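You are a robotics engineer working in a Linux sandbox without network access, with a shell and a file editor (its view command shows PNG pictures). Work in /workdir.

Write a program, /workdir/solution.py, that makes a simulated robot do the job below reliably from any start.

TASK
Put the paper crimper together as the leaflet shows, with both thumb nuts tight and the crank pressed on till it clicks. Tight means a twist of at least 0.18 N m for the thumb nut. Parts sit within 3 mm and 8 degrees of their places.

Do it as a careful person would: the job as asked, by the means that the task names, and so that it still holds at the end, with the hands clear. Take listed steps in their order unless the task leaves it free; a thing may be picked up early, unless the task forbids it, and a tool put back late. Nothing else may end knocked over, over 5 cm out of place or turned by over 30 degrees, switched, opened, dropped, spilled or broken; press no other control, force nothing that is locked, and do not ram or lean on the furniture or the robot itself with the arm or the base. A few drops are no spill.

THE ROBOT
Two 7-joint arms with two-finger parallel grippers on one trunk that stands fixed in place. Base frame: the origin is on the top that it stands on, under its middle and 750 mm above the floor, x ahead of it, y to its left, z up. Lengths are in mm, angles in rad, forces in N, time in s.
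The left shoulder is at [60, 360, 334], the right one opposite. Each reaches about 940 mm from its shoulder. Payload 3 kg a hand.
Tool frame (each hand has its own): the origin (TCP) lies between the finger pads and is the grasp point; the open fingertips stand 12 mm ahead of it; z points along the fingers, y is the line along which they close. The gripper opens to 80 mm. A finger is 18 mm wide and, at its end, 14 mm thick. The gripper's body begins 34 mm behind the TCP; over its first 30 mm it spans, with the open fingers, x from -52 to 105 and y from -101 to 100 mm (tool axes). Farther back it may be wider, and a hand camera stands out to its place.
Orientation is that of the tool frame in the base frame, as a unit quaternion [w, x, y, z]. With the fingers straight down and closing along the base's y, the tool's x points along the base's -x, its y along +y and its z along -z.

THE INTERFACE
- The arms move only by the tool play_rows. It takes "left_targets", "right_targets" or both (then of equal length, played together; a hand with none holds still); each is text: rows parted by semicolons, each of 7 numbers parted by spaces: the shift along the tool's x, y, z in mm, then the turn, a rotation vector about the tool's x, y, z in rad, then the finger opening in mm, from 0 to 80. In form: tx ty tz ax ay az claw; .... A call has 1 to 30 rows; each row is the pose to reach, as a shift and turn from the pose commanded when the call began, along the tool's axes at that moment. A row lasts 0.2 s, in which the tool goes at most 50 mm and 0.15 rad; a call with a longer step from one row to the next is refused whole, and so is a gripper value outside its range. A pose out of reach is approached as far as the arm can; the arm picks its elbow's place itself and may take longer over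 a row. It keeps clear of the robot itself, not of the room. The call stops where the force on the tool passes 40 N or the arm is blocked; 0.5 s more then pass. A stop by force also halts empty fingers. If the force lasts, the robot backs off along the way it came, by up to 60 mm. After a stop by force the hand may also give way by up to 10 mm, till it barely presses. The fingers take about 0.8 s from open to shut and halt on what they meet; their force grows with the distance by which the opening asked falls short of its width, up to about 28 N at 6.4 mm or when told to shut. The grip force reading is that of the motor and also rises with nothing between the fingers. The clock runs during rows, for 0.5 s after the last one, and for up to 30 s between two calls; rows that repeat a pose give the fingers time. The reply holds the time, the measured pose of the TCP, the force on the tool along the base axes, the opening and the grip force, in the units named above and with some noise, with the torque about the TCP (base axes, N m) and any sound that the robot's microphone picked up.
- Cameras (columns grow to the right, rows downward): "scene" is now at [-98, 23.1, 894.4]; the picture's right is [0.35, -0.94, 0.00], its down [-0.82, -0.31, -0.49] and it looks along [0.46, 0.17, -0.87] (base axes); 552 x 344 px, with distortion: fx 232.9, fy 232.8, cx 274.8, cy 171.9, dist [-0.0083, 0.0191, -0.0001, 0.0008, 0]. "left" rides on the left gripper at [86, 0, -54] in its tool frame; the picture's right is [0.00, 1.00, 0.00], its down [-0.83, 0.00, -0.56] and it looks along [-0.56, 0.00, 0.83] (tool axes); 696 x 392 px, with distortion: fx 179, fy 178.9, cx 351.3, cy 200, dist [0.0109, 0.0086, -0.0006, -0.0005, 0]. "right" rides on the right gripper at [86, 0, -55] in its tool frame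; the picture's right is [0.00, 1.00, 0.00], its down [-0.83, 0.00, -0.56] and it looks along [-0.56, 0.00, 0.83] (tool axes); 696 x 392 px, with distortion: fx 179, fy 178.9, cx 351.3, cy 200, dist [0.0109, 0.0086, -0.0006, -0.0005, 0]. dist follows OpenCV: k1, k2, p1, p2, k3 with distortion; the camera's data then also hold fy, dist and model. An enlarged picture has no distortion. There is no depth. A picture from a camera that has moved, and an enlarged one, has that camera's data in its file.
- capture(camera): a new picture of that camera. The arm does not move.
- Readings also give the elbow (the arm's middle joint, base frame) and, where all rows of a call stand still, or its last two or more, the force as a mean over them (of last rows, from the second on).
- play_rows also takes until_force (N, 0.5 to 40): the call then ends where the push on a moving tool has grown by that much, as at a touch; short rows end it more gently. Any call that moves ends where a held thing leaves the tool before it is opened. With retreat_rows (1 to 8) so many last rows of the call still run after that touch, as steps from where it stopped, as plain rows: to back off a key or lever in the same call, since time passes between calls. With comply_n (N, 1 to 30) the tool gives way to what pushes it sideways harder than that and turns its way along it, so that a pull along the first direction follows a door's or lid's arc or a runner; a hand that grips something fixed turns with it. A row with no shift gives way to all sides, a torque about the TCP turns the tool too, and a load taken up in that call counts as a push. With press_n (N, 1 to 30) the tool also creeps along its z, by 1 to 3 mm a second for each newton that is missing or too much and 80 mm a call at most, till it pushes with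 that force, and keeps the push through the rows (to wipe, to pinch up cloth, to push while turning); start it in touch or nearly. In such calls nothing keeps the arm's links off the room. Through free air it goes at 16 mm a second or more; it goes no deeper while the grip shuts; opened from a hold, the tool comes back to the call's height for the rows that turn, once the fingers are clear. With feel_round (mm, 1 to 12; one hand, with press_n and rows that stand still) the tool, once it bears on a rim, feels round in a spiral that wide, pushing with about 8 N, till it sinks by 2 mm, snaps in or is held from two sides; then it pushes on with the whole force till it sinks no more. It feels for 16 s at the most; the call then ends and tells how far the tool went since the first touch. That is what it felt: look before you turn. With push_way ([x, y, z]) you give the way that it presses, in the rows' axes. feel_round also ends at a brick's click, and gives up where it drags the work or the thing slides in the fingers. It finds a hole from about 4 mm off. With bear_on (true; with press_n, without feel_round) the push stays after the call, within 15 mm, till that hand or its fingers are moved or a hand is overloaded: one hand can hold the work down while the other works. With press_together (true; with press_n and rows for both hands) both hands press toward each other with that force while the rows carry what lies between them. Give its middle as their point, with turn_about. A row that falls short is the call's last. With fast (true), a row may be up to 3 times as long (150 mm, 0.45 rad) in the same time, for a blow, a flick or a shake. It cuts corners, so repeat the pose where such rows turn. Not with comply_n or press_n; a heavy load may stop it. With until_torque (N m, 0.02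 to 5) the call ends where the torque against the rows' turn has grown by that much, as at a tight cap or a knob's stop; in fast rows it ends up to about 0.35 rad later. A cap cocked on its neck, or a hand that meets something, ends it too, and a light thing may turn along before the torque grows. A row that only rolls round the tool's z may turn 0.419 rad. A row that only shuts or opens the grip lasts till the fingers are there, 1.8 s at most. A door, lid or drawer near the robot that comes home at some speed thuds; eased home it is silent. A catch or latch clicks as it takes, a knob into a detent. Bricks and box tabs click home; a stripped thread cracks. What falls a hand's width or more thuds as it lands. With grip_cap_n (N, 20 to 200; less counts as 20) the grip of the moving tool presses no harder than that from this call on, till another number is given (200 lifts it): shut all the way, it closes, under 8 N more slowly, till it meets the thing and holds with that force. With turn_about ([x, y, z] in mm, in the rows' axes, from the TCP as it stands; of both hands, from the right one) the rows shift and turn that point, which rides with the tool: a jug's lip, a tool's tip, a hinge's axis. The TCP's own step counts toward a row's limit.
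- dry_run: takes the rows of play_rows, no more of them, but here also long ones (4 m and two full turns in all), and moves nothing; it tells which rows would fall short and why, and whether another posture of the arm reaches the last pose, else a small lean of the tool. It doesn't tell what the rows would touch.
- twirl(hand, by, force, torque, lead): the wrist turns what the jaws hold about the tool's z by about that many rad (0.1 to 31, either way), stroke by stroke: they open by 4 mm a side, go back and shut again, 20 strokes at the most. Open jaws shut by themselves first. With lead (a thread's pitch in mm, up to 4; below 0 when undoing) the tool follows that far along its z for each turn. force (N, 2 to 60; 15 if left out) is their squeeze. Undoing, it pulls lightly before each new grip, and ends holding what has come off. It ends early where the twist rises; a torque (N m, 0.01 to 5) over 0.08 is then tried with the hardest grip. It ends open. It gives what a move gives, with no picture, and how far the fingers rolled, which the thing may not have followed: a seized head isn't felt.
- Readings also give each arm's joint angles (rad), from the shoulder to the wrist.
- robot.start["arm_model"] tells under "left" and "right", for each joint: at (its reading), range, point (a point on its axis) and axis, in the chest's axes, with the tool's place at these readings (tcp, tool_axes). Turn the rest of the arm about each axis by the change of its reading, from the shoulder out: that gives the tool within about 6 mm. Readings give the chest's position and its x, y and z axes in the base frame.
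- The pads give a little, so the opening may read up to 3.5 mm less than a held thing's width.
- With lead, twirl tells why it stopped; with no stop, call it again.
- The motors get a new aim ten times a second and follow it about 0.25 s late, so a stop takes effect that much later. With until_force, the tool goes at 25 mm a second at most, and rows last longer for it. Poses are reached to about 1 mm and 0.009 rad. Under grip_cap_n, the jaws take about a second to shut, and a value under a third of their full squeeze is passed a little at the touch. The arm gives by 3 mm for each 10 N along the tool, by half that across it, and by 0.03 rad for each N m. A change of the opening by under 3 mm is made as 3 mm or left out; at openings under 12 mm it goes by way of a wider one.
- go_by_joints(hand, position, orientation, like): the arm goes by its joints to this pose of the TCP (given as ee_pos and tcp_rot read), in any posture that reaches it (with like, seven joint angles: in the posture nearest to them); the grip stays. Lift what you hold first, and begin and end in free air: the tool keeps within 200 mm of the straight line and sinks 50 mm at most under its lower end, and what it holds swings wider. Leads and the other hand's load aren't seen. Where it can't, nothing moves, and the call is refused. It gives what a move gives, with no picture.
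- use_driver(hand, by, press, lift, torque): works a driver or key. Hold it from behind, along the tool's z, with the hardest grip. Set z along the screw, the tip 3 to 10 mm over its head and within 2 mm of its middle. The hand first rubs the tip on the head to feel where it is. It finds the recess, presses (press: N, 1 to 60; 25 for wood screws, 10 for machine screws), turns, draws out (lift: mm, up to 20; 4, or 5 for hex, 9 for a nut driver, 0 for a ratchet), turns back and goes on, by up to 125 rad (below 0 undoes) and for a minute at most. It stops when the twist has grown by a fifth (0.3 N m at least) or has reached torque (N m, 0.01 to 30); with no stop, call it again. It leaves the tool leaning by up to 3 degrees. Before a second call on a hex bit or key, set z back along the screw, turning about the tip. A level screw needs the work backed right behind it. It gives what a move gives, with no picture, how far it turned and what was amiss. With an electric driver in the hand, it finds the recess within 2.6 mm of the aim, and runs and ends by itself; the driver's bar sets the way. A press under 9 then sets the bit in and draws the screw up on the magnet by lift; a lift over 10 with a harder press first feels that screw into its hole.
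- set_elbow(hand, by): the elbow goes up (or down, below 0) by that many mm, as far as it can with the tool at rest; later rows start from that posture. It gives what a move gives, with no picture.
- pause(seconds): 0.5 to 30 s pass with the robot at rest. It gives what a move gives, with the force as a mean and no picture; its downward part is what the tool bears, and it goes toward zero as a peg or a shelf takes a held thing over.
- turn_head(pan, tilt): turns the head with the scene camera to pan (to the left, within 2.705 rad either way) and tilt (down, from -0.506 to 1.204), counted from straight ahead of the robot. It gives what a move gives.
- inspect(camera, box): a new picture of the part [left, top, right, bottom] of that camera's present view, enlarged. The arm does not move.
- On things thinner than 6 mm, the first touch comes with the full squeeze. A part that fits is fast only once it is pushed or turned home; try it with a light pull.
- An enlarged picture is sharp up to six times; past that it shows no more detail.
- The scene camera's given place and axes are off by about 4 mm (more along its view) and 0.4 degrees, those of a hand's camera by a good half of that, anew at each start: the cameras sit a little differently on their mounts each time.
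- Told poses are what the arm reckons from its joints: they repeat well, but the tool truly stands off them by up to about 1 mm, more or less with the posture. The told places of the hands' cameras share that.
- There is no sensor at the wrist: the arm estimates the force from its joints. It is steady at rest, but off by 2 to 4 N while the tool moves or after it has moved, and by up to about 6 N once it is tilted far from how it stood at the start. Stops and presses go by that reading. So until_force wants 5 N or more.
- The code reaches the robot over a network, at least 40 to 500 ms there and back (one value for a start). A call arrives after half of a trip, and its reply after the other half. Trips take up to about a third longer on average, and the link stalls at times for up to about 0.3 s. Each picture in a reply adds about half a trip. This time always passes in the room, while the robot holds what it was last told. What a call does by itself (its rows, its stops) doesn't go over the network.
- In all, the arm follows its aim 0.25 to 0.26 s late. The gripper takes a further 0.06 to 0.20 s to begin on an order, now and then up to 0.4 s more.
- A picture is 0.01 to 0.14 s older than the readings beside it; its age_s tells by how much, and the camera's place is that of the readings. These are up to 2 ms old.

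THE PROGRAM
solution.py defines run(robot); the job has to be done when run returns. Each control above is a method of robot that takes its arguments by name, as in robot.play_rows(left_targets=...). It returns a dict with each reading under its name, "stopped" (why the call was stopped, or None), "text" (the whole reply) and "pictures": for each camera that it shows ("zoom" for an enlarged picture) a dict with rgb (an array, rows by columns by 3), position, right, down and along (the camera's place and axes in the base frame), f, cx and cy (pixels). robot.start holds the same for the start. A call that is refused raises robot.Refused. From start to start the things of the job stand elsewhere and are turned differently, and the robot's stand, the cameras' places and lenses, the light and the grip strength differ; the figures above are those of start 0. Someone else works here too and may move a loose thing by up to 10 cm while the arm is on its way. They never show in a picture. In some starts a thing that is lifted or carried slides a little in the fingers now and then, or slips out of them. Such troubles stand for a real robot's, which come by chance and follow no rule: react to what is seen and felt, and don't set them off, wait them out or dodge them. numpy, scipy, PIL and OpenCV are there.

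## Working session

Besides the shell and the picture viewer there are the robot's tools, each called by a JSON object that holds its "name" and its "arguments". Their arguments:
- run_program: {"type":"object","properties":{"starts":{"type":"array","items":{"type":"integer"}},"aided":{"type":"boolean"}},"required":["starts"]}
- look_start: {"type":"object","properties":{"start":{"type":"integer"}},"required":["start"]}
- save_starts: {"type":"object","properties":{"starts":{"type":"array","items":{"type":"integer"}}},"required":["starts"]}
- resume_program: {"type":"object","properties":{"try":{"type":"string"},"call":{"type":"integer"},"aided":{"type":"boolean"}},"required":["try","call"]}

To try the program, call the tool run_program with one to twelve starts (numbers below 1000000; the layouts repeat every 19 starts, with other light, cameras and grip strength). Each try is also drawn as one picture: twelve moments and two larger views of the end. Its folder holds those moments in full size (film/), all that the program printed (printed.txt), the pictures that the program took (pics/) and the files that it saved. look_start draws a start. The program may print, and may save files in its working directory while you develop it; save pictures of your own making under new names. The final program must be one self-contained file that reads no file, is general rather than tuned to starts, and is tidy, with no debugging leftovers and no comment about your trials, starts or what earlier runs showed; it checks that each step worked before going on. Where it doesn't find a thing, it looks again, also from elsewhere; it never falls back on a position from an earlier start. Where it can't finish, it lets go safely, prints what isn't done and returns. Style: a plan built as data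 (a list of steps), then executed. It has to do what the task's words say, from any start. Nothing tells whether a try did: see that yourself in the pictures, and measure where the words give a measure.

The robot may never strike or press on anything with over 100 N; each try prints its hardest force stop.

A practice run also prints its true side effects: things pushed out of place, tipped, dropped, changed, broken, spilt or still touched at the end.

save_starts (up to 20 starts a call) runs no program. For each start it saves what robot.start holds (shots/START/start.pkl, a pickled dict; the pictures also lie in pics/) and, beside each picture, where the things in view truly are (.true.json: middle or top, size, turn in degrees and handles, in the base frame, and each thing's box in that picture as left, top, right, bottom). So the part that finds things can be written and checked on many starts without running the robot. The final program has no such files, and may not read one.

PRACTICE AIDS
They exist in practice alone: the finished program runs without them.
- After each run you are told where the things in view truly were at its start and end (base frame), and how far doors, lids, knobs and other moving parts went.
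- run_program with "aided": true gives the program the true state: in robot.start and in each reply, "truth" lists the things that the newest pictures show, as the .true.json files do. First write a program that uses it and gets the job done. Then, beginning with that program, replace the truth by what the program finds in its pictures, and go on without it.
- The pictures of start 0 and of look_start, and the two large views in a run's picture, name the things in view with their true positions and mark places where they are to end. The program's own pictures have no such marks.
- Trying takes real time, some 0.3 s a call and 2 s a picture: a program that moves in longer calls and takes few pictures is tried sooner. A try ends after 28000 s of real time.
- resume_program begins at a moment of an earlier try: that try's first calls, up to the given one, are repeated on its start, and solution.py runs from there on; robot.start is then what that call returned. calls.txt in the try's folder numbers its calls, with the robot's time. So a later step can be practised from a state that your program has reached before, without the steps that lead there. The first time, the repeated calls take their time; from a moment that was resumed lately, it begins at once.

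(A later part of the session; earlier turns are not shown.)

```bash
cd /workdir && cat src/70_job.py
```

```text
# ---------------------------------------------------------------- the job

ATTEMPTS = 4
CHANGE_OF_ARM, DETOUR = 0.25, 4.0
NUT_WIDTH, NUT_OPENING, HUB_WIDTH = 27, 36, 18
TOUCH = 10
THREAD_PITCH, NUT_SEAT, STROKE = 1.25, 62.5, 3.8
TIGHT = 0.3
CRANK_TOP, CRANK_PUSHES = 26.0, (33, 38)

Grasp = namedtuple('Grasp', 'cost arm way grip tool place direct')


class Job:
    def __init__(self, robot):
        self.link = Link(robot)
        self.scene = Camera(self.link, 'scene')
        self.arms = {side: Arm(self.link, side) for side in ('left', 'right')}
        self.base, self.loose, self.mounted = None, [], []
        self.shunned = []

    # -------- what is where

    @property
    def things(self):
        return [self.base] * (self.base is not None) + self.loose + self.mounted

    def missing(self):
        kinds = list(INVENTORY)
        for thing in self.things:
            kinds.remove(thing.kind)
        return kinds

    def mounted_at(self, kind, x):
        return next((t for t in self.mounted if t.kind == kind and abs(t.seat[0, 3] - x) < 20), None)

    def assembly(self):
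        """The base, flat on the table, with all that is on it."""
        return Thing('base', upright(shift(z=-self.base.pose[2, 3]) @ self.base.pose),
                     Assembly(self.mounted))

    def place_base(self, T):
        self.base.pose = T
        for thing in self.mounted:
            thing.pose = T @ thing.seat

    def survey(self):
        """Finds the base and all that is loose: with the scene camera, then with the hands'."""
        for arm in self.arms.values():
            self.park(arm)
        self.link.call('turn_head', pan=0.0, tilt=1.15)
        place = camera_pose(self.link.call('capture', camera='scene')['pictures']['scene'])
        patches = [rectangle(x - 110, x + 110, y - 195, y + 195, 0, 2)[:, :3]
                   for x in (200, 380) for y in (320, 30, -260)]
        former = self.base and self.assembly()
        self.base, self.loose = None, []
        try:
            self.take_stock([self.scene.enlarge(place, patch, 15) for patch in patches], former)
            for arm, y in zip(self.arms.values(), (-40, 40)):
                if self.missing():
                    self.travel(arm, way_to_look(self.room(arm), (260, y, 0), (), height=290))
                    self.take_stock([arm.look(patch, 15) for patch in patches], former)
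            if self.base is None:
                raise Setback('the base is not to be seen')
        finally:
            self.base = self.base or former and Thing('base', former.pose)

    def take_stock(self, views, former):
        survey = Survey(views)
        if self.base is None:
            found = survey.find('base', [], like=former)
            if found is None:
                return
            self.base = Thing('base', found.pose)
            way = 1 if former else survey.pinker_end(found.pose)
            self.place_base(found.pose @ turn('z', 0 if way > 0 else 180))
        for thing in self.things:
            survey.cover(thing)
        for kind in self.missing():
            thing = survey.find(kind, self.things)
            if thing:
                self.loose.append(thing)
                survey.cover(thing)

    def calibrate(self, side):
        """Measures, on the bare base, how the hand's camera sits and how far the others are off."""
        arm, base = self.arms[side], self.base
        way = way_to_look(self.room(arm), base.pose[:3, 3], (75, 150), height=125)
        if not self.travel(arm, way, 70):
            raise Setback(f'the {side} arm does not get to the base')
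        arm.camera.mount_error, views = np.eye(4), []
        for roll in (0, 75, 75):
            arm.move(arm.aim @ turn('z', roll))
            views.append(arm.look(base.skin, 14))
        pad_view = arm.look(carry(arm.tool, finger_shape(70).edges[:, :3]), 6)
        pads, pad_view.screens = pad_view.screens[0], []
        surveyed = base.pose
        tries = [(view, Thing('base', shift(z=z) @ surveyed)) for view in views for z in (-4, 0, 4)]
        sightings = [seen.pose for view, seen in tries if locate([view], seen, [])]
        if not sightings:
            raise Setback('the base is not where it was seen')
        rough = pose(np.median(sightings, 0)[:3, 3], sightings[0][:3, :3])
        arm.camera.mount_error, T = fit_mount(views, rough, pad_view, pads)
        if support(views, BASE_CIRCLES, T) < 0.5 or support([pad_view], *pads) < 0.3:
            raise Setback(f'the {side} camera could not be calibrated')
        arm.camera.offset[2] -= T[2, 3]
        arm.aim = shift(z=-T[2, 3]) @ arm.aim
        base.pose = upright(shift(z=-T[2, 3]) @ T)
        correction = (base.pose - surveyed)[:3, 3] * [1, 1, 0]
        self.scene.offset += correction
        for thing in self.loose:
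            thing.pose = pose(correction) @ thing.pose

    def glances(self, arm, points, margin):
        """Two views of the points from well apart; the hand ends where it began."""
        here = arm.aim
        changes = [turn('z', 70), turn('z', -70), turn('z', 45), turn('z', -45),
                   shift(y=55, z=-15), shift(y=-55, z=-15), shift(z=-50)]
        paths = [[here @ twist(untwist(change) / 2), here @ change] for change in changes]
        way = self.room(arm).best(paths, arm.read('width'), np.array([0, 0, 0.6, 0.6, 1, 1, 3]),
                                  seeds=[arm.posture])
        views = []
        if way is not NO_WAY:
            arm.move(way.goal)
            views.append(arm.look(points, margin))
            arm.move(here)
        return views + [arm.look(points, margin)]

    def measure_base(self, arm):
        """Looks at the base from where the hand is, and gives those views."""
        views = self.glances(arm, np.vstack([t.skin for t in [self.base, *self.mounted]]), 6)
        whole = self.assembly()
        if not locate(views, whole, self.loose):
            raise Setback('the base is not where it was')
        self.place_base(whole.pose)
        return views

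    def tip_offset(self, views, x, top):
        """How far the tip of the post or shaft at x stands from where the base's pose puts it."""
        expected = self.base.pose @ shift(x, 0, top)
        T = fit(views, TIP, expected, [1, 1, 0.5, 0.01, 0.01, 0.01], reach=1.5)
        return (T - expected)[:2, 3] * (support(views, TIP, T) > 0.5)

    def hover_near(self, thing, arms):
        """Brings the handiest of the arms over a thing, with its fingers out of the view."""
        for _ in range(ATTEMPTS):
            arm, way = self.easiest(lambda arm: way_to_look(self.room(arm), thing.middle, ()), arms)
            if self.travel(arm, way, 70):
                return arm
        raise Setback(f'no hand gets near the {thing.kind}')

    def examine(self, arm, thing):
        """Measures a thing, and the loose ones that lie next to it, from close by."""
        self.hover_near(thing, [arm])
        near = [t for t in thing.neighbours(self.loose, gap=25) if t.kind not in SLABS]
        views = self.glances(arm, np.vstack([t.skin for t in [thing, *near]]), 20)
        if not locate(views, thing, self.things):
            raise Setback(f'the {thing.kind} is not where it was seen')
        for other in near:
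            locate(views, other, self.things)

    def measure_hold(self, arm):
        """Looks how the load sits in the fingers."""
        thing, axes = arm.load, arm.tool[:3, :3]
        view = arm.look(thing.skin, 10)
        view.screens.pop()
        fits = [fit([view], thing.shape, shift(z=-slide) @ thing.pose, [3, 0.5, 3, 1, 10, 5],
                    reach=reach, axes=axes) for slide, reach in ((0, 2), (0, 5), (3, 5), (6, 5), (9, 5))]
        T = max(fits, key=lambda T: support([view], thing.shape, T))
        if support([view], thing.shape, T) < 0.35:
            raise Setback(f'the {thing.kind} does not sit in the fingers as it should')
        thing.pose, arm.hold = T, inv(arm.tool) @ T

    # -------- getting about

    def other(self, arm):
        return next(other for other in self.arms.values() if other is not arm)

    def room(self, arm, but=None):
        return Room(arm, self.other(arm), [t for t in self.things if t is not but], self.shunned)

    def rise(self, arm, height=CARRY_HEIGHT):
        """Lifts the fingers and their load straight up, to that height at least."""
        points = carry(arm.aim, hand_shape(round(arm.opening)).skin)
        lowest = min(points[:, 2].min(), arm.load.skin[:, 2].min() if arm.load else np.inf)
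        if lowest < height - 2:
            arm.move(shift(z=height - lowest) @ arm.aim, step=25)

    def park(self, arm):
        if arm.parked:
            return
        if self.base is None:
            self.rise(arm, 330)
            aside = arm.go(folded(-0.9))
        else:
            aside = self.follow(arm, folded(-0.9))
        if not (aside and arm.go(PARKED)):
            raise Setback(f'the {arm.side} arm cannot be parked')

    def follow(self, arm, posture, goal=None):
        vias = self.room(arm).route(arm.posture, posture, arm.read('width'))
        return vias is not None and all(map(arm.go, vias)) and arm.go(posture, goal)

    def travel(self, arm, way, opening=None):
        """Takes the arm to where a way is entered; a way that it cannot get to is shunned."""
        if way is NO_WAY:
            raise Setback(f'the {arm.side} arm finds no way')
        self.park(self.other(arm))
        if arm.parked:
            arm.go(folded(-0.6))
        if opening is not None and abs(opening - arm.opening) > 2:
            arm.set_fingers(opening)
        self.shunned.append((arm.side, way.goal))
        arrived = self.follow(arm, way.posture, way.goal)
        if arrived:
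            self.shunned.pop()
        return arrived

    def reachable(self, arm, way, goal):
        """Asks the robot itself; a way that it turns down is shunned from then on."""
        if arm.can_move(goal):
            return True
        self.shunned.append((arm.side, way.goal))
        return False

    def easiest(self, find_way, arms=None):
        """The arm whose way is the easier one, and that way; the arm at work is preferred."""
        ways = [(arm, find_way(arm)) for arm in arms or self.arms.values()]
        return min(ways, key=lambda entry: entry[1].cost + CHANGE_OF_ARM * entry[0].parked)

    # -------- handling the parts

    def seats(self, kind, x):
        part, idler = PARTS[kind], self.mounted_at('idler roller', -PIN_X)
        phase = part.phase - (heading(idler.seat) if kind == 'drive roller' and idler else 0)
        return [self.base.pose @ shift(x, 0, part.seat) @ turn('z', phase) @ spin for spin in part.spins]

    def choose_grasp(self, thing, x):
        """The grasp that suits both the picking and the seating at x best, or None.

        A grasp with which the thing cannot be seated will do for moving it to a better spot.
        """
        rooms = {arm: self.room(arm, but=thing) for arm in self.arms.values()}
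        options = [(held_by.cost + CHANGE_OF_ARM * arm.parked, held_by, arm)
                   for held_by, arm in product(PARTS[thing.kind].grips, rooms)]
        choice = None
        for cost, held_by, arm in sorted(options, key=lambda option: option[0]):
            least = choice.cost if choice else np.inf
            if cost + 0.3 > least:
                break
            way, tool, place = way_to_pick(rooms[arm], thing, held_by)
            if cost + way.cost < least:
                seating, _ = way_to_seat(rooms[arm], thing.kind, inv(held_by.tool), held_by.width,
                                         self.seats(thing.kind, x))
                stands = carry(held_by.tool, hand_shape(round(held_by.width)).skin)[:, 2].min() > FLOOR_GAP
                detour = DETOUR * (1 if stands or thing.kind == 'crank' else 1.5)
                cost += way.cost + min(seating.cost, detour)
                if cost < least:
                    choice = Grasp(cost, arm, way, held_by, tool, place, seating.cost < detour)
        return choice

    def pick(self, thing, x):
        """Takes up a loose thing that is to go on the base at x, and gives the grasp."""
        seen_by = None
        for _ in range(2 * ATTEMPTS):
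            grasp = self.choose_grasp(thing, x)
            if grasp is None and seen_by:
                raise Setback(f'no grasp reaches the {thing.kind}')
            arm = grasp.arm if grasp else self.arms['right' if thing.middle[1] > 0 else 'left']
            if arm is not seen_by:
                self.examine(arm, thing)
                seen_by = arm
                continue
            if not self.travel(arm, grasp.way, grasp.grip.width + FINGER_PLAY):
                continue
            views, around = [arm.look(thing.skin, 12)], thing.neighbours(self.things)
            T = fit(views, *thing, [4, 4, 0.1, 0.1, 0.1, 1], around)
            if support(views, thing.shape, T, around) < 0.35 or norm((T - thing.pose)[:3, 3]) > 2:
                seen_by = None
            elif self.reachable(arm, grasp.way, grasp.tool):
                self.take(thing, grasp)
                return grasp
        raise Setback(f'the {thing.kind} could not be approached')

    def close_in(self, arm, tool, free):
        """Advances along the fingers to a pose; the last mm, from `free` on, by touch."""
        arm.move(tool @ shift(z=-free))
        arm.move(tool, step=4.5, until_force=TOUCH)
        if norm((arm.tool - tool)[:3, 3]) > 2.5:
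            raise Setback('the fingers met something on their way')

    def take(self, thing, grasp):
        arm, uncant = grasp.arm, turn('x', -grasp.grip.cant)
        self.close_in(arm, grasp.tool, 55)
        if not -4 < arm.set_fingers(0) - grasp.grip.width < 2.5 + abs(grasp.grip.cant):
            raise Setback(f'the fingers did not close on the {thing.kind}')
        (self.loose if thing.seat is None else self.mounted).remove(thing)
        arm.load, arm.taken_from, seat, thing.seat = thing, grasp.place, thing.seat, None
        self.link.sounds.clear()
        arm.hold = inv(arm.tool @ uncant) @ grasp.place
        arm.hold[1, 3] = inv(grasp.grip.tool)[1, 3]
        if seat is None:
            arm.move(shift(z=20) @ arm.aim, step=8)
        elif not self.comes_off(arm):
            self.let_go(arm, self.base.pose @ seat)
            raise Setback(f'the {thing.kind} is caught on the base')
        self.rise(arm)

    def comes_off(self, arm):
        """Draws the load off the base with a light pull; one that is caught stays where it is."""
        here = arm.aim
        if arm.move(shift(z=20) @ here, step=2, until_force=TOUCH):
            return True
        arm.move(here)
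        return False

    def let_go(self, arm, seat=None):
        """Opens the fingers a little and draws them back; the load may drop onto a seat."""
        thing, arm.load = arm.load, None
        if thing and seat is not None:
            thing.rivals, thing.seat, thing.placed = [inv(seat) @ thing.pose], inv(self.base.pose) @ seat, False
            self.mounted.append(thing)
            thing.pose = seat
        elif thing:
            self.loose.append(thing)
        if arm.opening == 0 and arm.read('width') > 4:
            arm.set_fingers(arm.read('width') + FINGER_PLAY + 2)
        if arm.tool[2, 3] < CARRY_HEIGHT + 20:
            arm.move(arm.aim @ shift(z=-25), step=12)
            self.rise(arm)

    def set_aside(self, arm, x=None):
        """Puts the load on a free spot, if it can on one from which it will go on the base at x."""
        self.rise(arm)
        thing, room = arm.load, self.room(arm)
        across = np.r_[0, 0, 0, inv(arm.hold)[:3, 1]]
        tilted = [twist(np.radians(tilt) * across) for tilt in PARTS[thing.kind].tilts]
        rests = list(resting_places(room, thing, tilted + [arm.taken_from]))
        opening = arm.read('width') + FINGER_PLAY
        releases = [room.over_floor(rest @ inv(arm.hold), opening, 6) for rest in rests]
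        paths = [[T, T @ shift(z=-25), shift(z=CARRY_HEIGHT) @ T] for T in releases]
        costs, judged = np.array([lean(rest) / 30 for rest in rests]), set()
        for _ in range(10):
            way = room.best(paths, opening, costs)
            if way is NO_WAY or x is None or way.index in judged:
                break
            judged.add(way.index)
            then = self.choose_grasp(Thing(thing.kind, rests[way.index]), x)
            costs[way.index] += then.cost if then and then.direct else 20
            if then and then.direct and then.cost < DETOUR:
                break
        if not self.travel(arm, way):
            raise Setback(f'the {thing.kind} cannot be put down')
        rest = paths[way.index][0]
        arm.move(shift(z=25) @ rest, step=15)
        arm.move(shift(z=-1) @ rest, step=2, until_force=TOUCH)
        self.let_go(arm)

    def lower(self, arm, release):
        """Threads the load onto its pin or post; tells whether it went on far enough to let go."""
        part = PARTS[arm.load.kind]

        def down_to(height, **options):
            arm.move(shift(z=height - release[2, 3]) @ release @ inv(arm.hold), **options)
            return arm.load.pose[2, 3] < height + 1.2

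        down_to(CARRY_HEIGHT - 5)
        down_to(part.contact + 3, step=20)
        for _ in range(2):
            entry = max(part.contact - 7, release[2, 3])
            free = arm.load.pose[2, 3] < entry + 1.2 or down_to(entry, step=1.2, until_force=TOUCH)
            if free and down_to(release[2, 3], step=2.5, until_force=TOUCH):
                return True
            blocked = arm.load.pose[2, 3]
            if blocked < part.guided:
                return True
            arm.play([[0, 0, 0, 0, 0, 0, 0]] * 2, press_n=9, push_way=(-UP @ arm.tool[:3, :3]).tolist(),
                     feel_round=1 if blocked < part.contact - 4 else 2.5)
            if arm.load.pose[2, 3] < max(part.guided, min(blocked - 2.5, release[2, 3] + 3.5)):
                return True
            release = shift(*(arm.load.pose - release)[:2, 3]) @ release
        return False

    def seat(self, arm, x):
        """Puts the load on the base at x; tells whether this grip got it there."""
        kind, width = arm.load.kind, arm.read('width') + 1
        for _ in range(ATTEMPTS):
            way, release = way_to_seat(self.room(arm), kind, arm.hold, width, self.seats(kind, x))
            if way is NO_WAY:
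                break
            if not self.travel(arm, way):
                continue
            views = self.measure_base(arm)
            self.measure_hold(arm)
            seat = min(self.seats(kind, x), key=lambda seat: norm((seat - release)[:3, :3]))
            off = self.tip_offset(views, x, PARTS[kind].contact) if self.mounted_at('bridge', 0) else (0, 0)
            way, release = way_to_seat(self.room(arm), kind, arm.hold, width, [shift(*off) @ seat])
            if way is not NO_WAY and self.reachable(arm, way, release @ inv(arm.hold)):
                if self.lower(arm, release) or not self.comes_off(arm):
                    self.let_go(arm, seat)
                    return True
                self.rise(arm)
        return False

    def in_place(self, arm, thing, x, below=None):
        """Whether a look shows the thing on its pin or post at x, and its foot below a height."""
        thing.placed = False
        if not locate(self.measure_base(arm), thing, self.things):
            self.mounted.remove(thing)
            raise Setback(f'the {thing.kind} is not on the base')
        seat = thing.seat = inv(self.base.pose) @ thing.pose
        if norm(seat[:2, 3] - (x, 0)) < 2 and lean(seat) < 6 and seat[2, 3] < PARTS[thing.kind].home:
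            thing.seat, thing.placed = shift(x, 0, seat[2, 3]) @ turn('z', heading(seat)), True
        return thing.placed and (below is None or seat[2, 3] < below)

    def mount(self, kind, x):
        thing = self.mounted_at(kind, x)
        if thing and (thing.placed or self.in_place(self.hover_near(thing, None), thing, x)):
            return
        thing = thing or min((t for t in self.loose if t.kind == kind), default=None,
                             key=lambda t: lean(t.pose) > 20)
        if thing is None:
            raise Setback(f'no {kind} is to be seen')
        for _ in range(ATTEMPTS):
            grasp = self.pick(thing, x)
            if not (grasp.direct and self.seat(grasp.arm, x)):
                self.set_aside(grasp.arm, x)
            elif self.in_place(grasp.arm, thing, x):
                return
        raise Setback(f'the {kind} does not go on')

    # -------- working on the mounted parts

    def hover_over(self, thing, x, height, opening, azimuths, rolls=()):
        """Brings a hand over a mounted thing, ready to come down to that height on it and to roll.

        Gives the arm and the tool's pose at that height, by a new look.
        """
        def find_way(arm):
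            grasps = [thing.pose @ downward((0, 0, height), azimuth) for azimuth in azimuths]
            paths = [[T @ turn('z', roll) for roll in (*rolls[::-1], 0)] + [shift(z=45) @ T] for T in grasps]
            return self.room(arm, but=thing).best(paths, opening)

        for _ in range(ATTEMPTS):
            arm, way = self.easiest(find_way)
            if not self.travel(arm, way, opening):
                continue
            if not self.in_place(arm, thing, x):
                raise Setback(f'the {thing.kind} is no longer in its place')
            grasp = pose(thing.pose[:3, 3] + height * UP, way.goal[:3, :3])
            if self.reachable(arm, way, grasp):
                return arm, grasp
        raise Setback(f'the {thing.kind} is out of reach')

    def regrip(self, arm, grasp, back):
        """Opens, rolls back by an angle to the grasp, and shuts again."""
        if back:
            arm.set_fingers(NUT_OPENING)
            arm.roll(-back)
        if norm(untwist(inv(arm.aim) @ grasp) * np.repeat([1, 60], 3)) > 0.8:
            arm.move(grasp)
        if arm.set_fingers(0) < NUT_WIDTH - 4:
            raise Setback('the fingers did not close on the thumb nut')

    def tighten(self, x):
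        """Screws a nut down in strokes, then turns on in small steps till its twist shows it tight."""
        self.mount('thumb nut', x)
        nut, height = self.mounted_at('thumb nut', x), 17
        arm, grasp = self.hover_over(nut, x, height, NUT_OPENING,
                                     range(0, 360, 15), np.degrees(span(0, STROKE, 0.55))[1:])
        self.close_in(arm, grasp, 22)
        idle = arm.twist_felt
        to_go, rolled, tight, stops = nut.seat[2, 3] - NUT_SEAT, 0.0, False, 0
        for stroke in range(24):
            self.regrip(arm, grasp, rolled)
            advance = np.clip(to_go, 0, THREAD_PITCH * STROKE / (2 * np.pi))
            if stroke == 0:
                arm.roll(STROKE, advance, press_n=6)
            elif stops > (to_go > 2):
                tight, stops = self.turn_tight(arm, idle), 0
            else:
                free = arm.roll(STROKE, advance, until_torque=0.25) and to_go > -1
                stops = 0 if free else stops + 1
            if tight:
                break
            rolled = np.radians((heading(grasp) - heading(arm.tool) + 20) % 360 - 20)
            advance = THREAD_PITCH * rolled / (2 * np.pi)
            grasp, to_go = shift(z=-np.clip(to_go, 0, advance)) @ grasp, to_go - advance
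        self.let_go(arm)
        nut.rivals = [shift(z=up) for up in (4, 8)]
        nut.seat[2, 3] = NUT_SEAT
        if not self.in_place(arm, nut, x, NUT_SEAT + 1.5) or not tight:
            raise Setback('the thumb nut is not down and tight')

    def turn_tight(self, arm, idle):
        """Turns on in small steps; tells whether the nut is tight.

        It is when it holds a high twist for three steps, or till its knurl wedges the fingers apart.
        """
        twists, narrowest = [0.0, 0.0], arm.read('width')
        for _ in range(12):
            arm.roll(0.12)
            twists.append(arm.twist_felt - idle)
            narrowest = min(narrowest, arm.read('width'))
            wedged = arm.read('width') > narrowest + 0.6
            if min(twists[-3:]) > TIGHT or wedged and max(twists[-2:]) > TIGHT:
                return True
        return False

    def press_crank(self):
        """Pushes on the hub with the shut fingers till the crank clicks."""
        self.mount('crank', PIN_X)
        crank, seat = self.mounted_at('crank', PIN_X), PARTS['crank'].seat
        arm, touch = self.hover_over(crank, PIN_X, CRANK_TOP + PAD_TIP, 0, (0, 180))
        for push in CRANK_PUSHES:
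            if not self.clicked():
                arm.move(shift(z=4) @ touch, step=15)
                arm.move(shift(z=seat - crank.seat[2, 3] - 14) @ touch, step=0.8, until_force=push)
        arm.move(shift(z=45) @ touch, step=15)
        crank.rivals = [shift(z=seat - crank.seat[2, 3])]
        if not self.in_place(arm, crank, PIN_X, seat + 1.5) or not self.clicked():
            raise Setback('the crank has not clicked home')

    def clicked(self):
        return any(word in sound for sound in self.link.sounds for word in ('snap', 'click'))

    def aim_crank(self):
        """Turns the crank to where the leaflet shows it."""
        crank, opening = self.mounted_at('crank', PIN_X), HUB_WIDTH + FINGER_PLAY
        for _ in range(ATTEMPTS):
            roll = wrap(heading(crank.seat) - PARTS['crank'].phase)
            if abs(roll) < 3:
                return
            roll = np.clip(roll, -100, 100)
            arm, grasp = self.hover_over(crank, PIN_X, 24, opening, (0, 180), span(0, roll, 30)[1:])
            self.close_in(arm, grasp, 22)
            arm.set_fingers(0)
            arm.move(arm.aim @ turn('z', roll), until_torque=0.6)
            crank.seat = crank.seat @ turn('z', -roll)
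            self.place_base(self.base.pose)
            self.let_go(arm)
            if not self.in_place(arm, crank, PIN_X, PARTS['crank'].seat + 1.5):
                raise Setback('the crank is no longer home')
        raise Setback('the crank does not turn')

    def clear_hands(self):
        for arm in self.arms.values():
            if arm.load:
                self.set_aside(arm)
            self.let_go(arm)
            self.park(arm)

    def persist(self, name, action, arguments):
        """Carries out a step; after a setback it clears the hands, looks again and tries anew."""
        for attempt in range(ATTEMPTS + 1):
            try:
                if attempt:
                    self.clear_hands()
                    self.survey()
                action(self, *arguments)
                return True
            except Setback as setback:
                print(f'{name}: {setback}')
        return False


PLAN = [
    ('find the parts', Job.survey),
    ('calibrate the left camera', Job.calibrate, 'left'),
    ('calibrate the right camera', Job.calibrate, 'right'),
    ('idler roller on the white pin', Job.mount, 'idler roller', -PIN_X),
    ('drive roller on the pink pin', Job.mount, 'drive roller', PIN_X),
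    ('first sleeve on its post', Job.mount, 'sleeve', -POST_X),
    ('second sleeve on its post', Job.mount, 'sleeve', POST_X),
    ('bridge over the posts and shafts', Job.mount, 'bridge', 0.0),
    ('first thumb nut on its post', Job.mount, 'thumb nut', -POST_X),
    ('first thumb nut tight', Job.tighten, -POST_X),
    ('second thumb nut on its post', Job.mount, 'thumb nut', POST_X),
    ('second thumb nut tight', Job.tighten, POST_X),
    ('crank on the drive shaft', Job.mount, 'crank', PIN_X),
    ('crank pressed till it clicks', Job.press_crank),
    ('crank turned as in the leaflet', Job.aim_crank),
    ('hands clear', Job.clear_hands),
]


def run(robot):
    job = Job(robot)
    for number, (name, action, *arguments) in enumerate(PLAN):
        if not job.persist(name, action, arguments):
            try:
                job.clear_hands()
            except Setback as setback:
                print(f'hands clear: {setback}')
            print('Not done:', '; '.join(step[0] for step in PLAN[number:]))
            return
    print('The paper crimper is put together.')
```

```bash
cd /workdir && cat src/30_vision.py src/40_survey.py
```

```text
# ---------------------------------------------------------------- fitting shapes to pictures

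def camera_pose(picture):
    """The camera's x runs to the right, its y down and its z along the view."""
    axes = np.c_[picture['right'], picture['down'], picture['along']]
    return pose(picture['position'], Rotation.from_matrix(axes).as_matrix())


class View:
    """An undistorted picture, the pose of its camera, and what screens things from it."""

    def __init__(self, picture, offset=(0, 0, 0), mount_error=np.eye(4)):
        self.told = pose(offset) @ camera_pose(picture)
        self.pose = self.told @ mount_error
        self.f, self.centre = picture['f'], np.array([picture['cx'], picture['cy']])
        self.rgb = picture['rgb']
        self.size = np.array(self.rgb.shape[1::-1])
        lab = cv2.cvtColor(self.rgb.astype(np.float32) / 255, cv2.COLOR_RGB2Lab)
        self.lab = cv2.GaussianBlur(lab, (0, 0), 0.9) * np.float32([1, 1.3, 1.3])
        self.screens = []

    def project(self, points):
        d = (points - self.pose[:3, 3]) @ self.pose[:3, :3]
        return self.f * d[..., :2] / np.maximum(d[..., 2:], 1) + self.centre

    def holds(self, pixels):
        return ((pixels > 3) & (pixels < self.size - 4)).all(-1)

    def seen(self, shape, T, around=()):
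        """The outline points of a shape that show in the picture, their pixels and normals."""
        eye = self.pose[:3, 3]
        own = carry(inv(T), eye)
        rows = shape.outline(own)
        rows = rows[~shape.hides(own, rows[:, :3], -0.15)]
        points = carry(T, rows[:, :3])
        pixels = self.project(points)
        shown = self.holds(pixels)
        for other, place in [*around, *self.screens]:
            back = inv(place)
            shown &= ~other.hides(carry(back, eye), carry(back, points), 0.6)
        along = self.project(points + 0.05 * rows[:, 3:] @ T[:3, :3].T) - pixels
        normals = along[:, ::-1] * [-1, 1] / np.maximum(norm(along, axis=1), 1e-9)[:, None]
        return points[shown], pixels[shown], normals[shown]

    def nearest_edges(self, pixels, normals, reach):
        """Signed distance in pixels along each normal to the likeliest edge, and its contrast."""
        steps = np.arange(-np.ceil(reach) - 2, np.ceil(reach) + 3)
        rungs = pixels[:, None] + steps[:, None] * normals[:, None]
        aside = normals[:, None, ::-1] * [1, -1]
        profile = sum(sample(self.lab, rungs + k * aside) for k in (-1.2, 0, 1.2)) / 3
        slope = norm(profile[:, 2:] - profile[:, :-2], axis=2) / 2
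        before, at, after = slope[:, :-2], slope[:, 1:-1], slope[:, 2:]
        merit = (at >= before) * (at >= after) * np.sqrt(at) * np.exp(-(steps[2:-2] / reach) ** 2)
        best = np.arange(len(pixels)), merit.argmax(1)
        a, b, c = before[best], at[best], after[best]
        found = merit[best] > 0
        fine = found * 0.5 * (a - c) / np.minimum(a - 2 * b + c, -1e-6)
        return steps[2:-2][best[1]] + fine, b * found

    def misfit(self, shape, T, around, reach):
        """For each outline point: its place, its pull in mm, the pull's direction and weight."""
        points, pixels, normals = self.seen(shape, T, around)
        if not len(points):
            return points, np.zeros(0), points, np.zeros(0)
        scale = self.f / ((points - self.pose[:3, 3]) @ self.pose[:3, 2])
        reach = max(reach, 1.5 / scale.mean())
        off, contrast = self.nearest_edges(pixels, normals, min(reach * scale.mean(), 60))
        ways = np.c_[normals, -(normals * (pixels - self.centre)).sum(1) / self.f]
        pull = off / scale
        weight = np.clip((contrast - 0.6) / 1.6, 0, 1) / (1 + (2.5 * pull / reach) ** 2)
        return points, pull, ways @ self.pose[:3, :3].T, weight


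def sample(image, pixels):
    pixels = pixels.astype(np.float32)
    return cv2.remap(image, pixels[..., 0], pixels[..., 1], cv2.INTER_LINEAR,
                     borderMode=cv2.BORDER_REPLICATE)


def lever(points, ways, frame):
    """How far each point moves along its way for a small twist of the frame."""
    R = frame[:3, :3]
    return np.c_[ways @ R, np.cross(points - frame[:3, 3], ways) @ R]


def fit(views, shape, T, slack, around=(), reach=3.0, axes=np.eye(3)):
    """Pulls the shape's outline onto the edges in the views.

    `slack` tells how far T may be off: along the axes in mm, then about them in degrees.
    """
    stiffness = (0.6 / (np.array(slack) * [1, 1, 1, *np.radians([1, 1, 1])])) ** 2
    frame = pose(carry(T, shape.middle), axes)
    start, moved = inv(frame) @ T, np.zeros(6)
    for reach in np.geomspace(reach, 0.5, 8):
        A, b = np.diag(stiffness), -stiffness * moved
        for view in views:
            points, pull, ways, weight = view.misfit(shape, T, around, reach)
            J = lever(points, ways, frame @ pose(moved[:3]))
            A, b = A + J.T @ (J * weight[:, None]), b + J.T @ (weight * pull)
        step = np.linalg.solve(A, b)
        moved = untwist(pose(moved[:3] + step[:3], (twist(step) @ twist(moved))[:3, :3]))
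        T = frame @ twist(moved) @ start
    return T


def support(views, shape, T, around=()):
    """The share of the shape's outline that lies on edges in the views."""
    reach = 1.5 if isinstance(shape, Assembly) else 0.9
    weights = [view.misfit(shape, T, around, reach)[3] for view in views]
    return sum(w.sum() for w in weights) / max(sum(len(w) for w in weights), 25)


def fit_mount(base_views, base, pad_view, pads):
    """How a hand's camera truly sits, from views of the base and of the hand's own pads.

    At first the base is taken to lie on the table; the pads, once in reach, tell its height.
    """
    error, base = np.eye(4), shift(z=-base[2, 3] - 0.7) @ base
    for reach in np.geomspace(5, 0.5, 16):
        coarse = reach > 1.8
        stiffness = np.r_[1e-3, 1e-3, 1e4 if coarse else 0.3, 2e3, 2e3, 1e-3, [0.1] * 3, [2e4] * 3]
        A, b = np.diag(stiffness), np.zeros(12)
        b[6:] = -stiffness[6:] * untwist(error)
        subjects = [(view, SHAPES['base'] if coarse else BASE_CIRCLES, base, 1) for view in base_views]
        for view, shape, T, loose in subjects + [(pad_view, *pads, 0)] * (not coarse):
            view.pose = view.told @ error
            points, pull, ways, weight = view.misfit(shape, T, (), reach)
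            J = np.c_[loose * lever(points, ways, base), -lever(points, ways, view.pose)]
            A, b = A + J.T @ (J * weight[:, None]), b + J.T @ (weight * pull)
        step = np.linalg.solve(A, b)
        base, error = base @ twist(step[:6]), error @ twist(step[6:])
    return error, base


# ---------------------------------------------------------------- finding things on the table

class Thing:
    """`rivals` are other ways in which it may lie, as changes to its pose.

    A part on the base has its pose there in `seat`, and is `placed` once seen to be right.
    """

    def __init__(self, kind, place, shape=None):
        self.kind, self.shape, self.pose = kind, shape or SHAPES[kind], place
        self.rivals, self.seat, self.placed = [], None, False

    def __iter__(self):
        return iter((self.shape, self.pose))

    @property
    def middle(self):
        return carry(self.pose, self.shape.middle)

    @property
    def skin(self):
        return carry(self.pose, self.shape.skin)

    def neighbours(self, things, gap=50):
        return [other for other in things if other is not self and other.kind != 'leaflet'
                and norm(other.middle - self.middle) < other.shape.radius + self.shape.radius + gap]


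def attitudes(tilt, azimuths=(0,), spins=(0,)):
    return [turn('z', a) @ turn('y', tilt) @ turn('z', s) for a in azimuths for s in spins]


def roller_looks(tint, coloured_from, tilt_on_shaft):
    standing = attitudes(0, np.arange(3) * TOOTH / 3) + attitudes(12, range(0, 360, 60), (0, 13))
    fallen = attitudes(90, range(0, 360, 20)) + attitudes(tilt_on_shaft, range(0, 360, 30))
    return [(tint, hulls([(0, 0, 22, coloured_from, 36)]), standing),
            (tint, hulls([(0, 0, 21, 0, 36)]), fallen)]


BOARD_LOOKS = [('wood', hulls(boxes=[(-90, 90, -100, 100, 0, 6)]), attitudes(0, range(0, 360, 4)))]

# Colours as log(red / green) and log(blue / green), counted from the table top's.
TINTS = {'table': (0, 0), 'wood': (0.22, -0.18), 'teal': (-0.37, 0.2), 'white': (-0.05, 0.13),
         'pink': (0.42, 0.22), 'brass': (0.19, -0.7)}

# For each kind, in the order of the search: its colour, the coloured pieces, the ways it may rest.
LOOKS = {
    'base': [('teal', SHAPES['base'].hulls[-1:], attitudes(0, range(0, 180, 6)))],
    'leaflet': [('print', hulls(boxes=[(-210, 210, 0, 50, 0, 0)]),
                 [turn('z', a) @ turn('x', 63) for a in range(-120, -59, 3)])],
    'fittings board': BOARD_LOOKS,
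    'roller board': BOARD_LOOKS,
    'bridge': [('teal', SHAPES['bridge'].hulls, attitudes(0, range(0, 180, 6)))],
    'drive roller': roller_looks('pink', 0, 127),
    'idler roller': roller_looks('white', 33, 149),
    'crank': [('pink', SHAPES['crank'].hulls[::4],
               attitudes(90, range(0, 360, 10), (-90, 90)) + attitudes(0, range(0, 360, 20)))],
    'thumb nut': [('brass', SHAPES['thumb nut'].hulls,
                   attitudes(0) + attitudes(35, range(0, 360, 45)) + attitudes(180)
                   + attitudes(90, range(0, 360, 45)))],
    'sleeve': [('white', hulls([(0, 0, 9, 38, 39)]), attitudes(0)),
               ('white', hulls([(0, 0, 7.5, 0, 39)]), attitudes(90, range(0, 180, 12)))],
}


INVENTORY = [*LOOKS, 'thumb nut', 'sleeve']

# Flat things that others may lie on: half their length and width, and their height.
SLABS = {'base': (82.5, 42.5, PLATE_TOP), 'roller board': (90, 100, 6), 'fittings board': (90, 100, 6)}
CRADLE_TOP = 18
WORK_AREA = (60, 540, -440, 500)
MAST_SHADOW = 110


def floor_height(things, points, grow=0.0):
    """The height of the table top, or of a slab on it, under the points."""
    height = np.zeros(np.shape(points)[:-1])
    for thing in things:
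        if thing.kind in SLABS:
            *halves, top = SLABS[thing.kind]
            over = np.abs(carry(inv(thing.pose), points)[..., :2]) < np.add(halves, grow)
            height = np.maximum(height, top * over.all(-1))
    return height


class Survey:
    """Pictures taken from one place, laid flat on the table at 1 mm a pixel and sorted by colour."""

    def __init__(self, views):
        self.views, self.eye = views, views[0].pose[:3, 3]
        x0, x1, y0, y1 = WORK_AREA
        self.corner = np.array([x0, y0])
        ground = np.dstack(np.meshgrid(np.arange(x0, x1), np.arange(y0, y1), [0.0]))
        rgb, central = np.zeros(ground.shape, np.float32), np.full(ground.shape[:2], 0.495)
        for view in views:
            pixels = view.project(ground)
            outward = np.abs(pixels / view.size - 0.5).max(-1)
            better = outward < central
            rgb[better], central[better] = sample(view.rgb, pixels)[better], outward[better]
        shown = (central < 0.495) & (norm(ground, axis=2) > MAST_SHADOW)
        level = np.log(cv2.GaussianBlur(rgb, (0, 0), 0.8) + 8)
        tint = level[..., ::2] - level[..., 1:2]
        tint -= np.median(tint[shown][::7], 0)
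        nearest = np.argmin([((tint - np.float32(t)) ** 2).sum(-1) for t in TINTS.values()], 0)
        self.fields = {name: np.float32(shown * (2 * (nearest == k) - 1))
                       for k, name in enumerate(TINTS)}
        self.fields['print'] = np.max([self.fields[name] for name in ('white', 'teal', 'pink')], 0)

    def flatten(self, points):
        drop = self.eye[2] / np.maximum(self.eye[2] - points[..., 2:], 1)
        return (self.eye + (points - self.eye) * drop)[..., :2] - self.corner

    def share(self, tint, points):
        return sample(self.fields[tint], self.flatten(points)[None]).mean()

    def cover(self, thing):
        """Takes a known thing out of the search; what lies on a slab stays in it."""
        for piece in thing.shape.hulls:
            outline = cv2.convexHull(np.int32(self.flatten(carry(thing.pose, piece)).round()))
            for tint in [LOOKS[thing.kind][0][0]] if thing.kind in SLABS else self.fields:
                cv2.fillConvexPoly(self.fields[tint], outline, 0)
                cv2.polylines(self.fields[tint], [outline], True, 0, 3)

    def seeds(self, tint, size):
        """Places on the table behind the densest patches of a colour."""
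        shrunk = cv2.resize(np.maximum(self.fields[tint], 0), None, fx=0.25, fy=0.25,
                            interpolation=cv2.INTER_AREA)
        near, wide = (cv2.GaussianBlur(shrunk, (0, 0), size / k) for k in (14, 6))
        density = near - wide
        peaks = np.argwhere((density > 0.08) & (density == cv2.dilate(density, np.ones((5, 5)))))
        peaks = sorted(peaks, key=lambda peak: -density[tuple(peak)])
        return [np.r_[4 * peak[::-1] + 1.5 + self.corner, 0] for peak in peaks[:10]]

    def match(self, tint, pieces, T, size):
        """Slides a silhouette over its colour; gives the best match (1 at most) and that pose."""
        outlines = [self.flatten(carry(T, piece)) for piece in pieces]
        grain, roam = max(1, round(size / 55)), 12 + np.ptp(pieces[0], axis=0).max() / 2
        low = np.vstack(outlines).min(0) - 5 * grain
        extent = np.int32((np.vstack(outlines).max(0) - low) / grain + 6)
        inside = np.zeros(extent[::-1], np.uint8)
        for outline in outlines:
            corners = np.int32((outline - low) / grain * 16)
            cv2.fillConvexPoly(inside, cv2.convexHull(corners), 1, shift=4)
        rim = cv2.dilate(inside, np.ones((7, 7))) - inside
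        steps = int(roam / grain)
        window = cv2.warpAffine(self.fields[tint], np.c_[np.eye(2) * grain, low - steps * grain],
                                tuple(extent + 2 * steps), flags=cv2.WARP_INVERSE_MAP)
        stencil = np.float32(inside / inside.sum() - rim / rim.sum()) / 2
        _, score, _, at = cv2.minMaxLoc(cv2.matchTemplate(window, stencil, cv2.TM_CCORR))
        nearer = 1 - carry(T, pieces[0]).mean(0)[2] / self.eye[2]
        return score, shift(*(np.array(at) - steps) * grain * nearer) @ T

    def guesses(self, kind, things):
        """Lists of matches and poses, one list for each patch of the thing's colour."""
        shape = SHAPES[kind]
        for tint, pieces, rests in LOOKS[kind]:
            points = np.vstack(pieces)
            size = np.sqrt(np.prod(np.sort(np.ptp(points, axis=0))[1:]))
            for seed in self.seeds(tint, size):
                floor, matches = floor_height(things, seed), []
                if kind == 'bridge' and floor:
                    floor = CRADLE_TOP
                for R in rests:
                    T = shift(z=floor - carry(R, shape.skin)[:, 2].min()) @ R
                    middle = carry(T, points.mean(0))
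                    behind = seed + (self.eye - seed) * middle[2] / self.eye[2]
                    matches.append(self.match(tint, pieces, pose(behind - middle) @ T, size))
                yield sorted(matches, key=lambda match: -match[0])

    def find(self, kind, things, like=None):
        """The likeliest thing of a kind that is not among the known ones, or None.

        One that is `like` a thing seen before has that one's shape and points roughly its way.
        """
        best, found = 0, None
        for matches in sorted(self.guesses(kind, things), key=lambda m: -m[0][0])[:3]:
            for score, T in matches[:10]:
                if score < max(0.3, matches[0][0] - 0.12):
                    break
                if like and T[:, 0] @ like.pose[:, 0] < 0:
                    T = T @ turn('z', 180)
                thing = Thing(kind, T, like and like.shape)
                around = thing.neighbours(things)
                if kind in SLABS or kind == 'leaflet':
                    views, slack, reach = self.views, [4, 4, 0.1, 0.1, 0.1, 4], 6
                else:
                    views = [min(self.views, key=lambda view: np.abs(
                        view.project(thing.middle) / view.size - 0.5).max())]
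                    slack, reach = [4, 4, 0.5, 5, 5, 6], 4
                thing.pose = fit(views, thing.shape, T, slack, around, reach)
                edges = support(views, *thing, around)
                if score + edges > (0.9 if like else 1) and score + 2 * edges > best:
                    thing.rivals = [inv(thing.pose) @ rival for _, rival in matches[:18]]
                    best, found = score + 2 * edges, thing
        return found

    def pinker_end(self, base):
        """+1 where the base's x axis points to the pink pin, else -1."""
        shares = [self.share('pink', carry(base, ring(x, 0, PLATE_TOP, 12)[:, :3]))
                  for x in (-PIN_X, PIN_X)]
        return 1 if shares[1] > shares[0] else -1


def upright(T):
    return pose(T[:3, 3]) @ turn('z', heading(T))


def locate(views, thing, things):
    """Measures a thing's pose in close views from two sides; tells whether it is there."""
    shape, around = thing.shape, thing.neighbours(things)
    lift, tilt, rivals = (0.1, 0.03, []) if thing.kind in SLABS else (2, 6, thing.rivals)
    starts = [thing.pose] + [thing.pose @ rival for rival in rivals]
    aside = [pose(step) @ T for step in ring(0, 0, 0, 9, 8)[:, :3] for T in starts[:4]]
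    fits = []
    for batch in (starts, aside):
        poses = [fit(views, shape, T, [6, 6, lift, tilt, tilt, 10], around, 5) for T in batch]
        fits += [(support(views, shape, T, around), T) for T in poses]
        share, T = max(fits, key=lambda entry: entry[0])
        if share > 0.55:
            break
    if share < 0.42:
        return False
    if lean(T) < 2:
        T = fit(views, shape, upright(T), [2, 2, lift, 0.01, 0.01, 5], around, 1)
    elif thing.kind in ('sleeve', 'thumb nut'):
        T = T @ turn('z', np.degrees(np.arctan2(T[2, 1], T[2, 0])))
    thing.pose, thing.rivals = T, []
    return True
```

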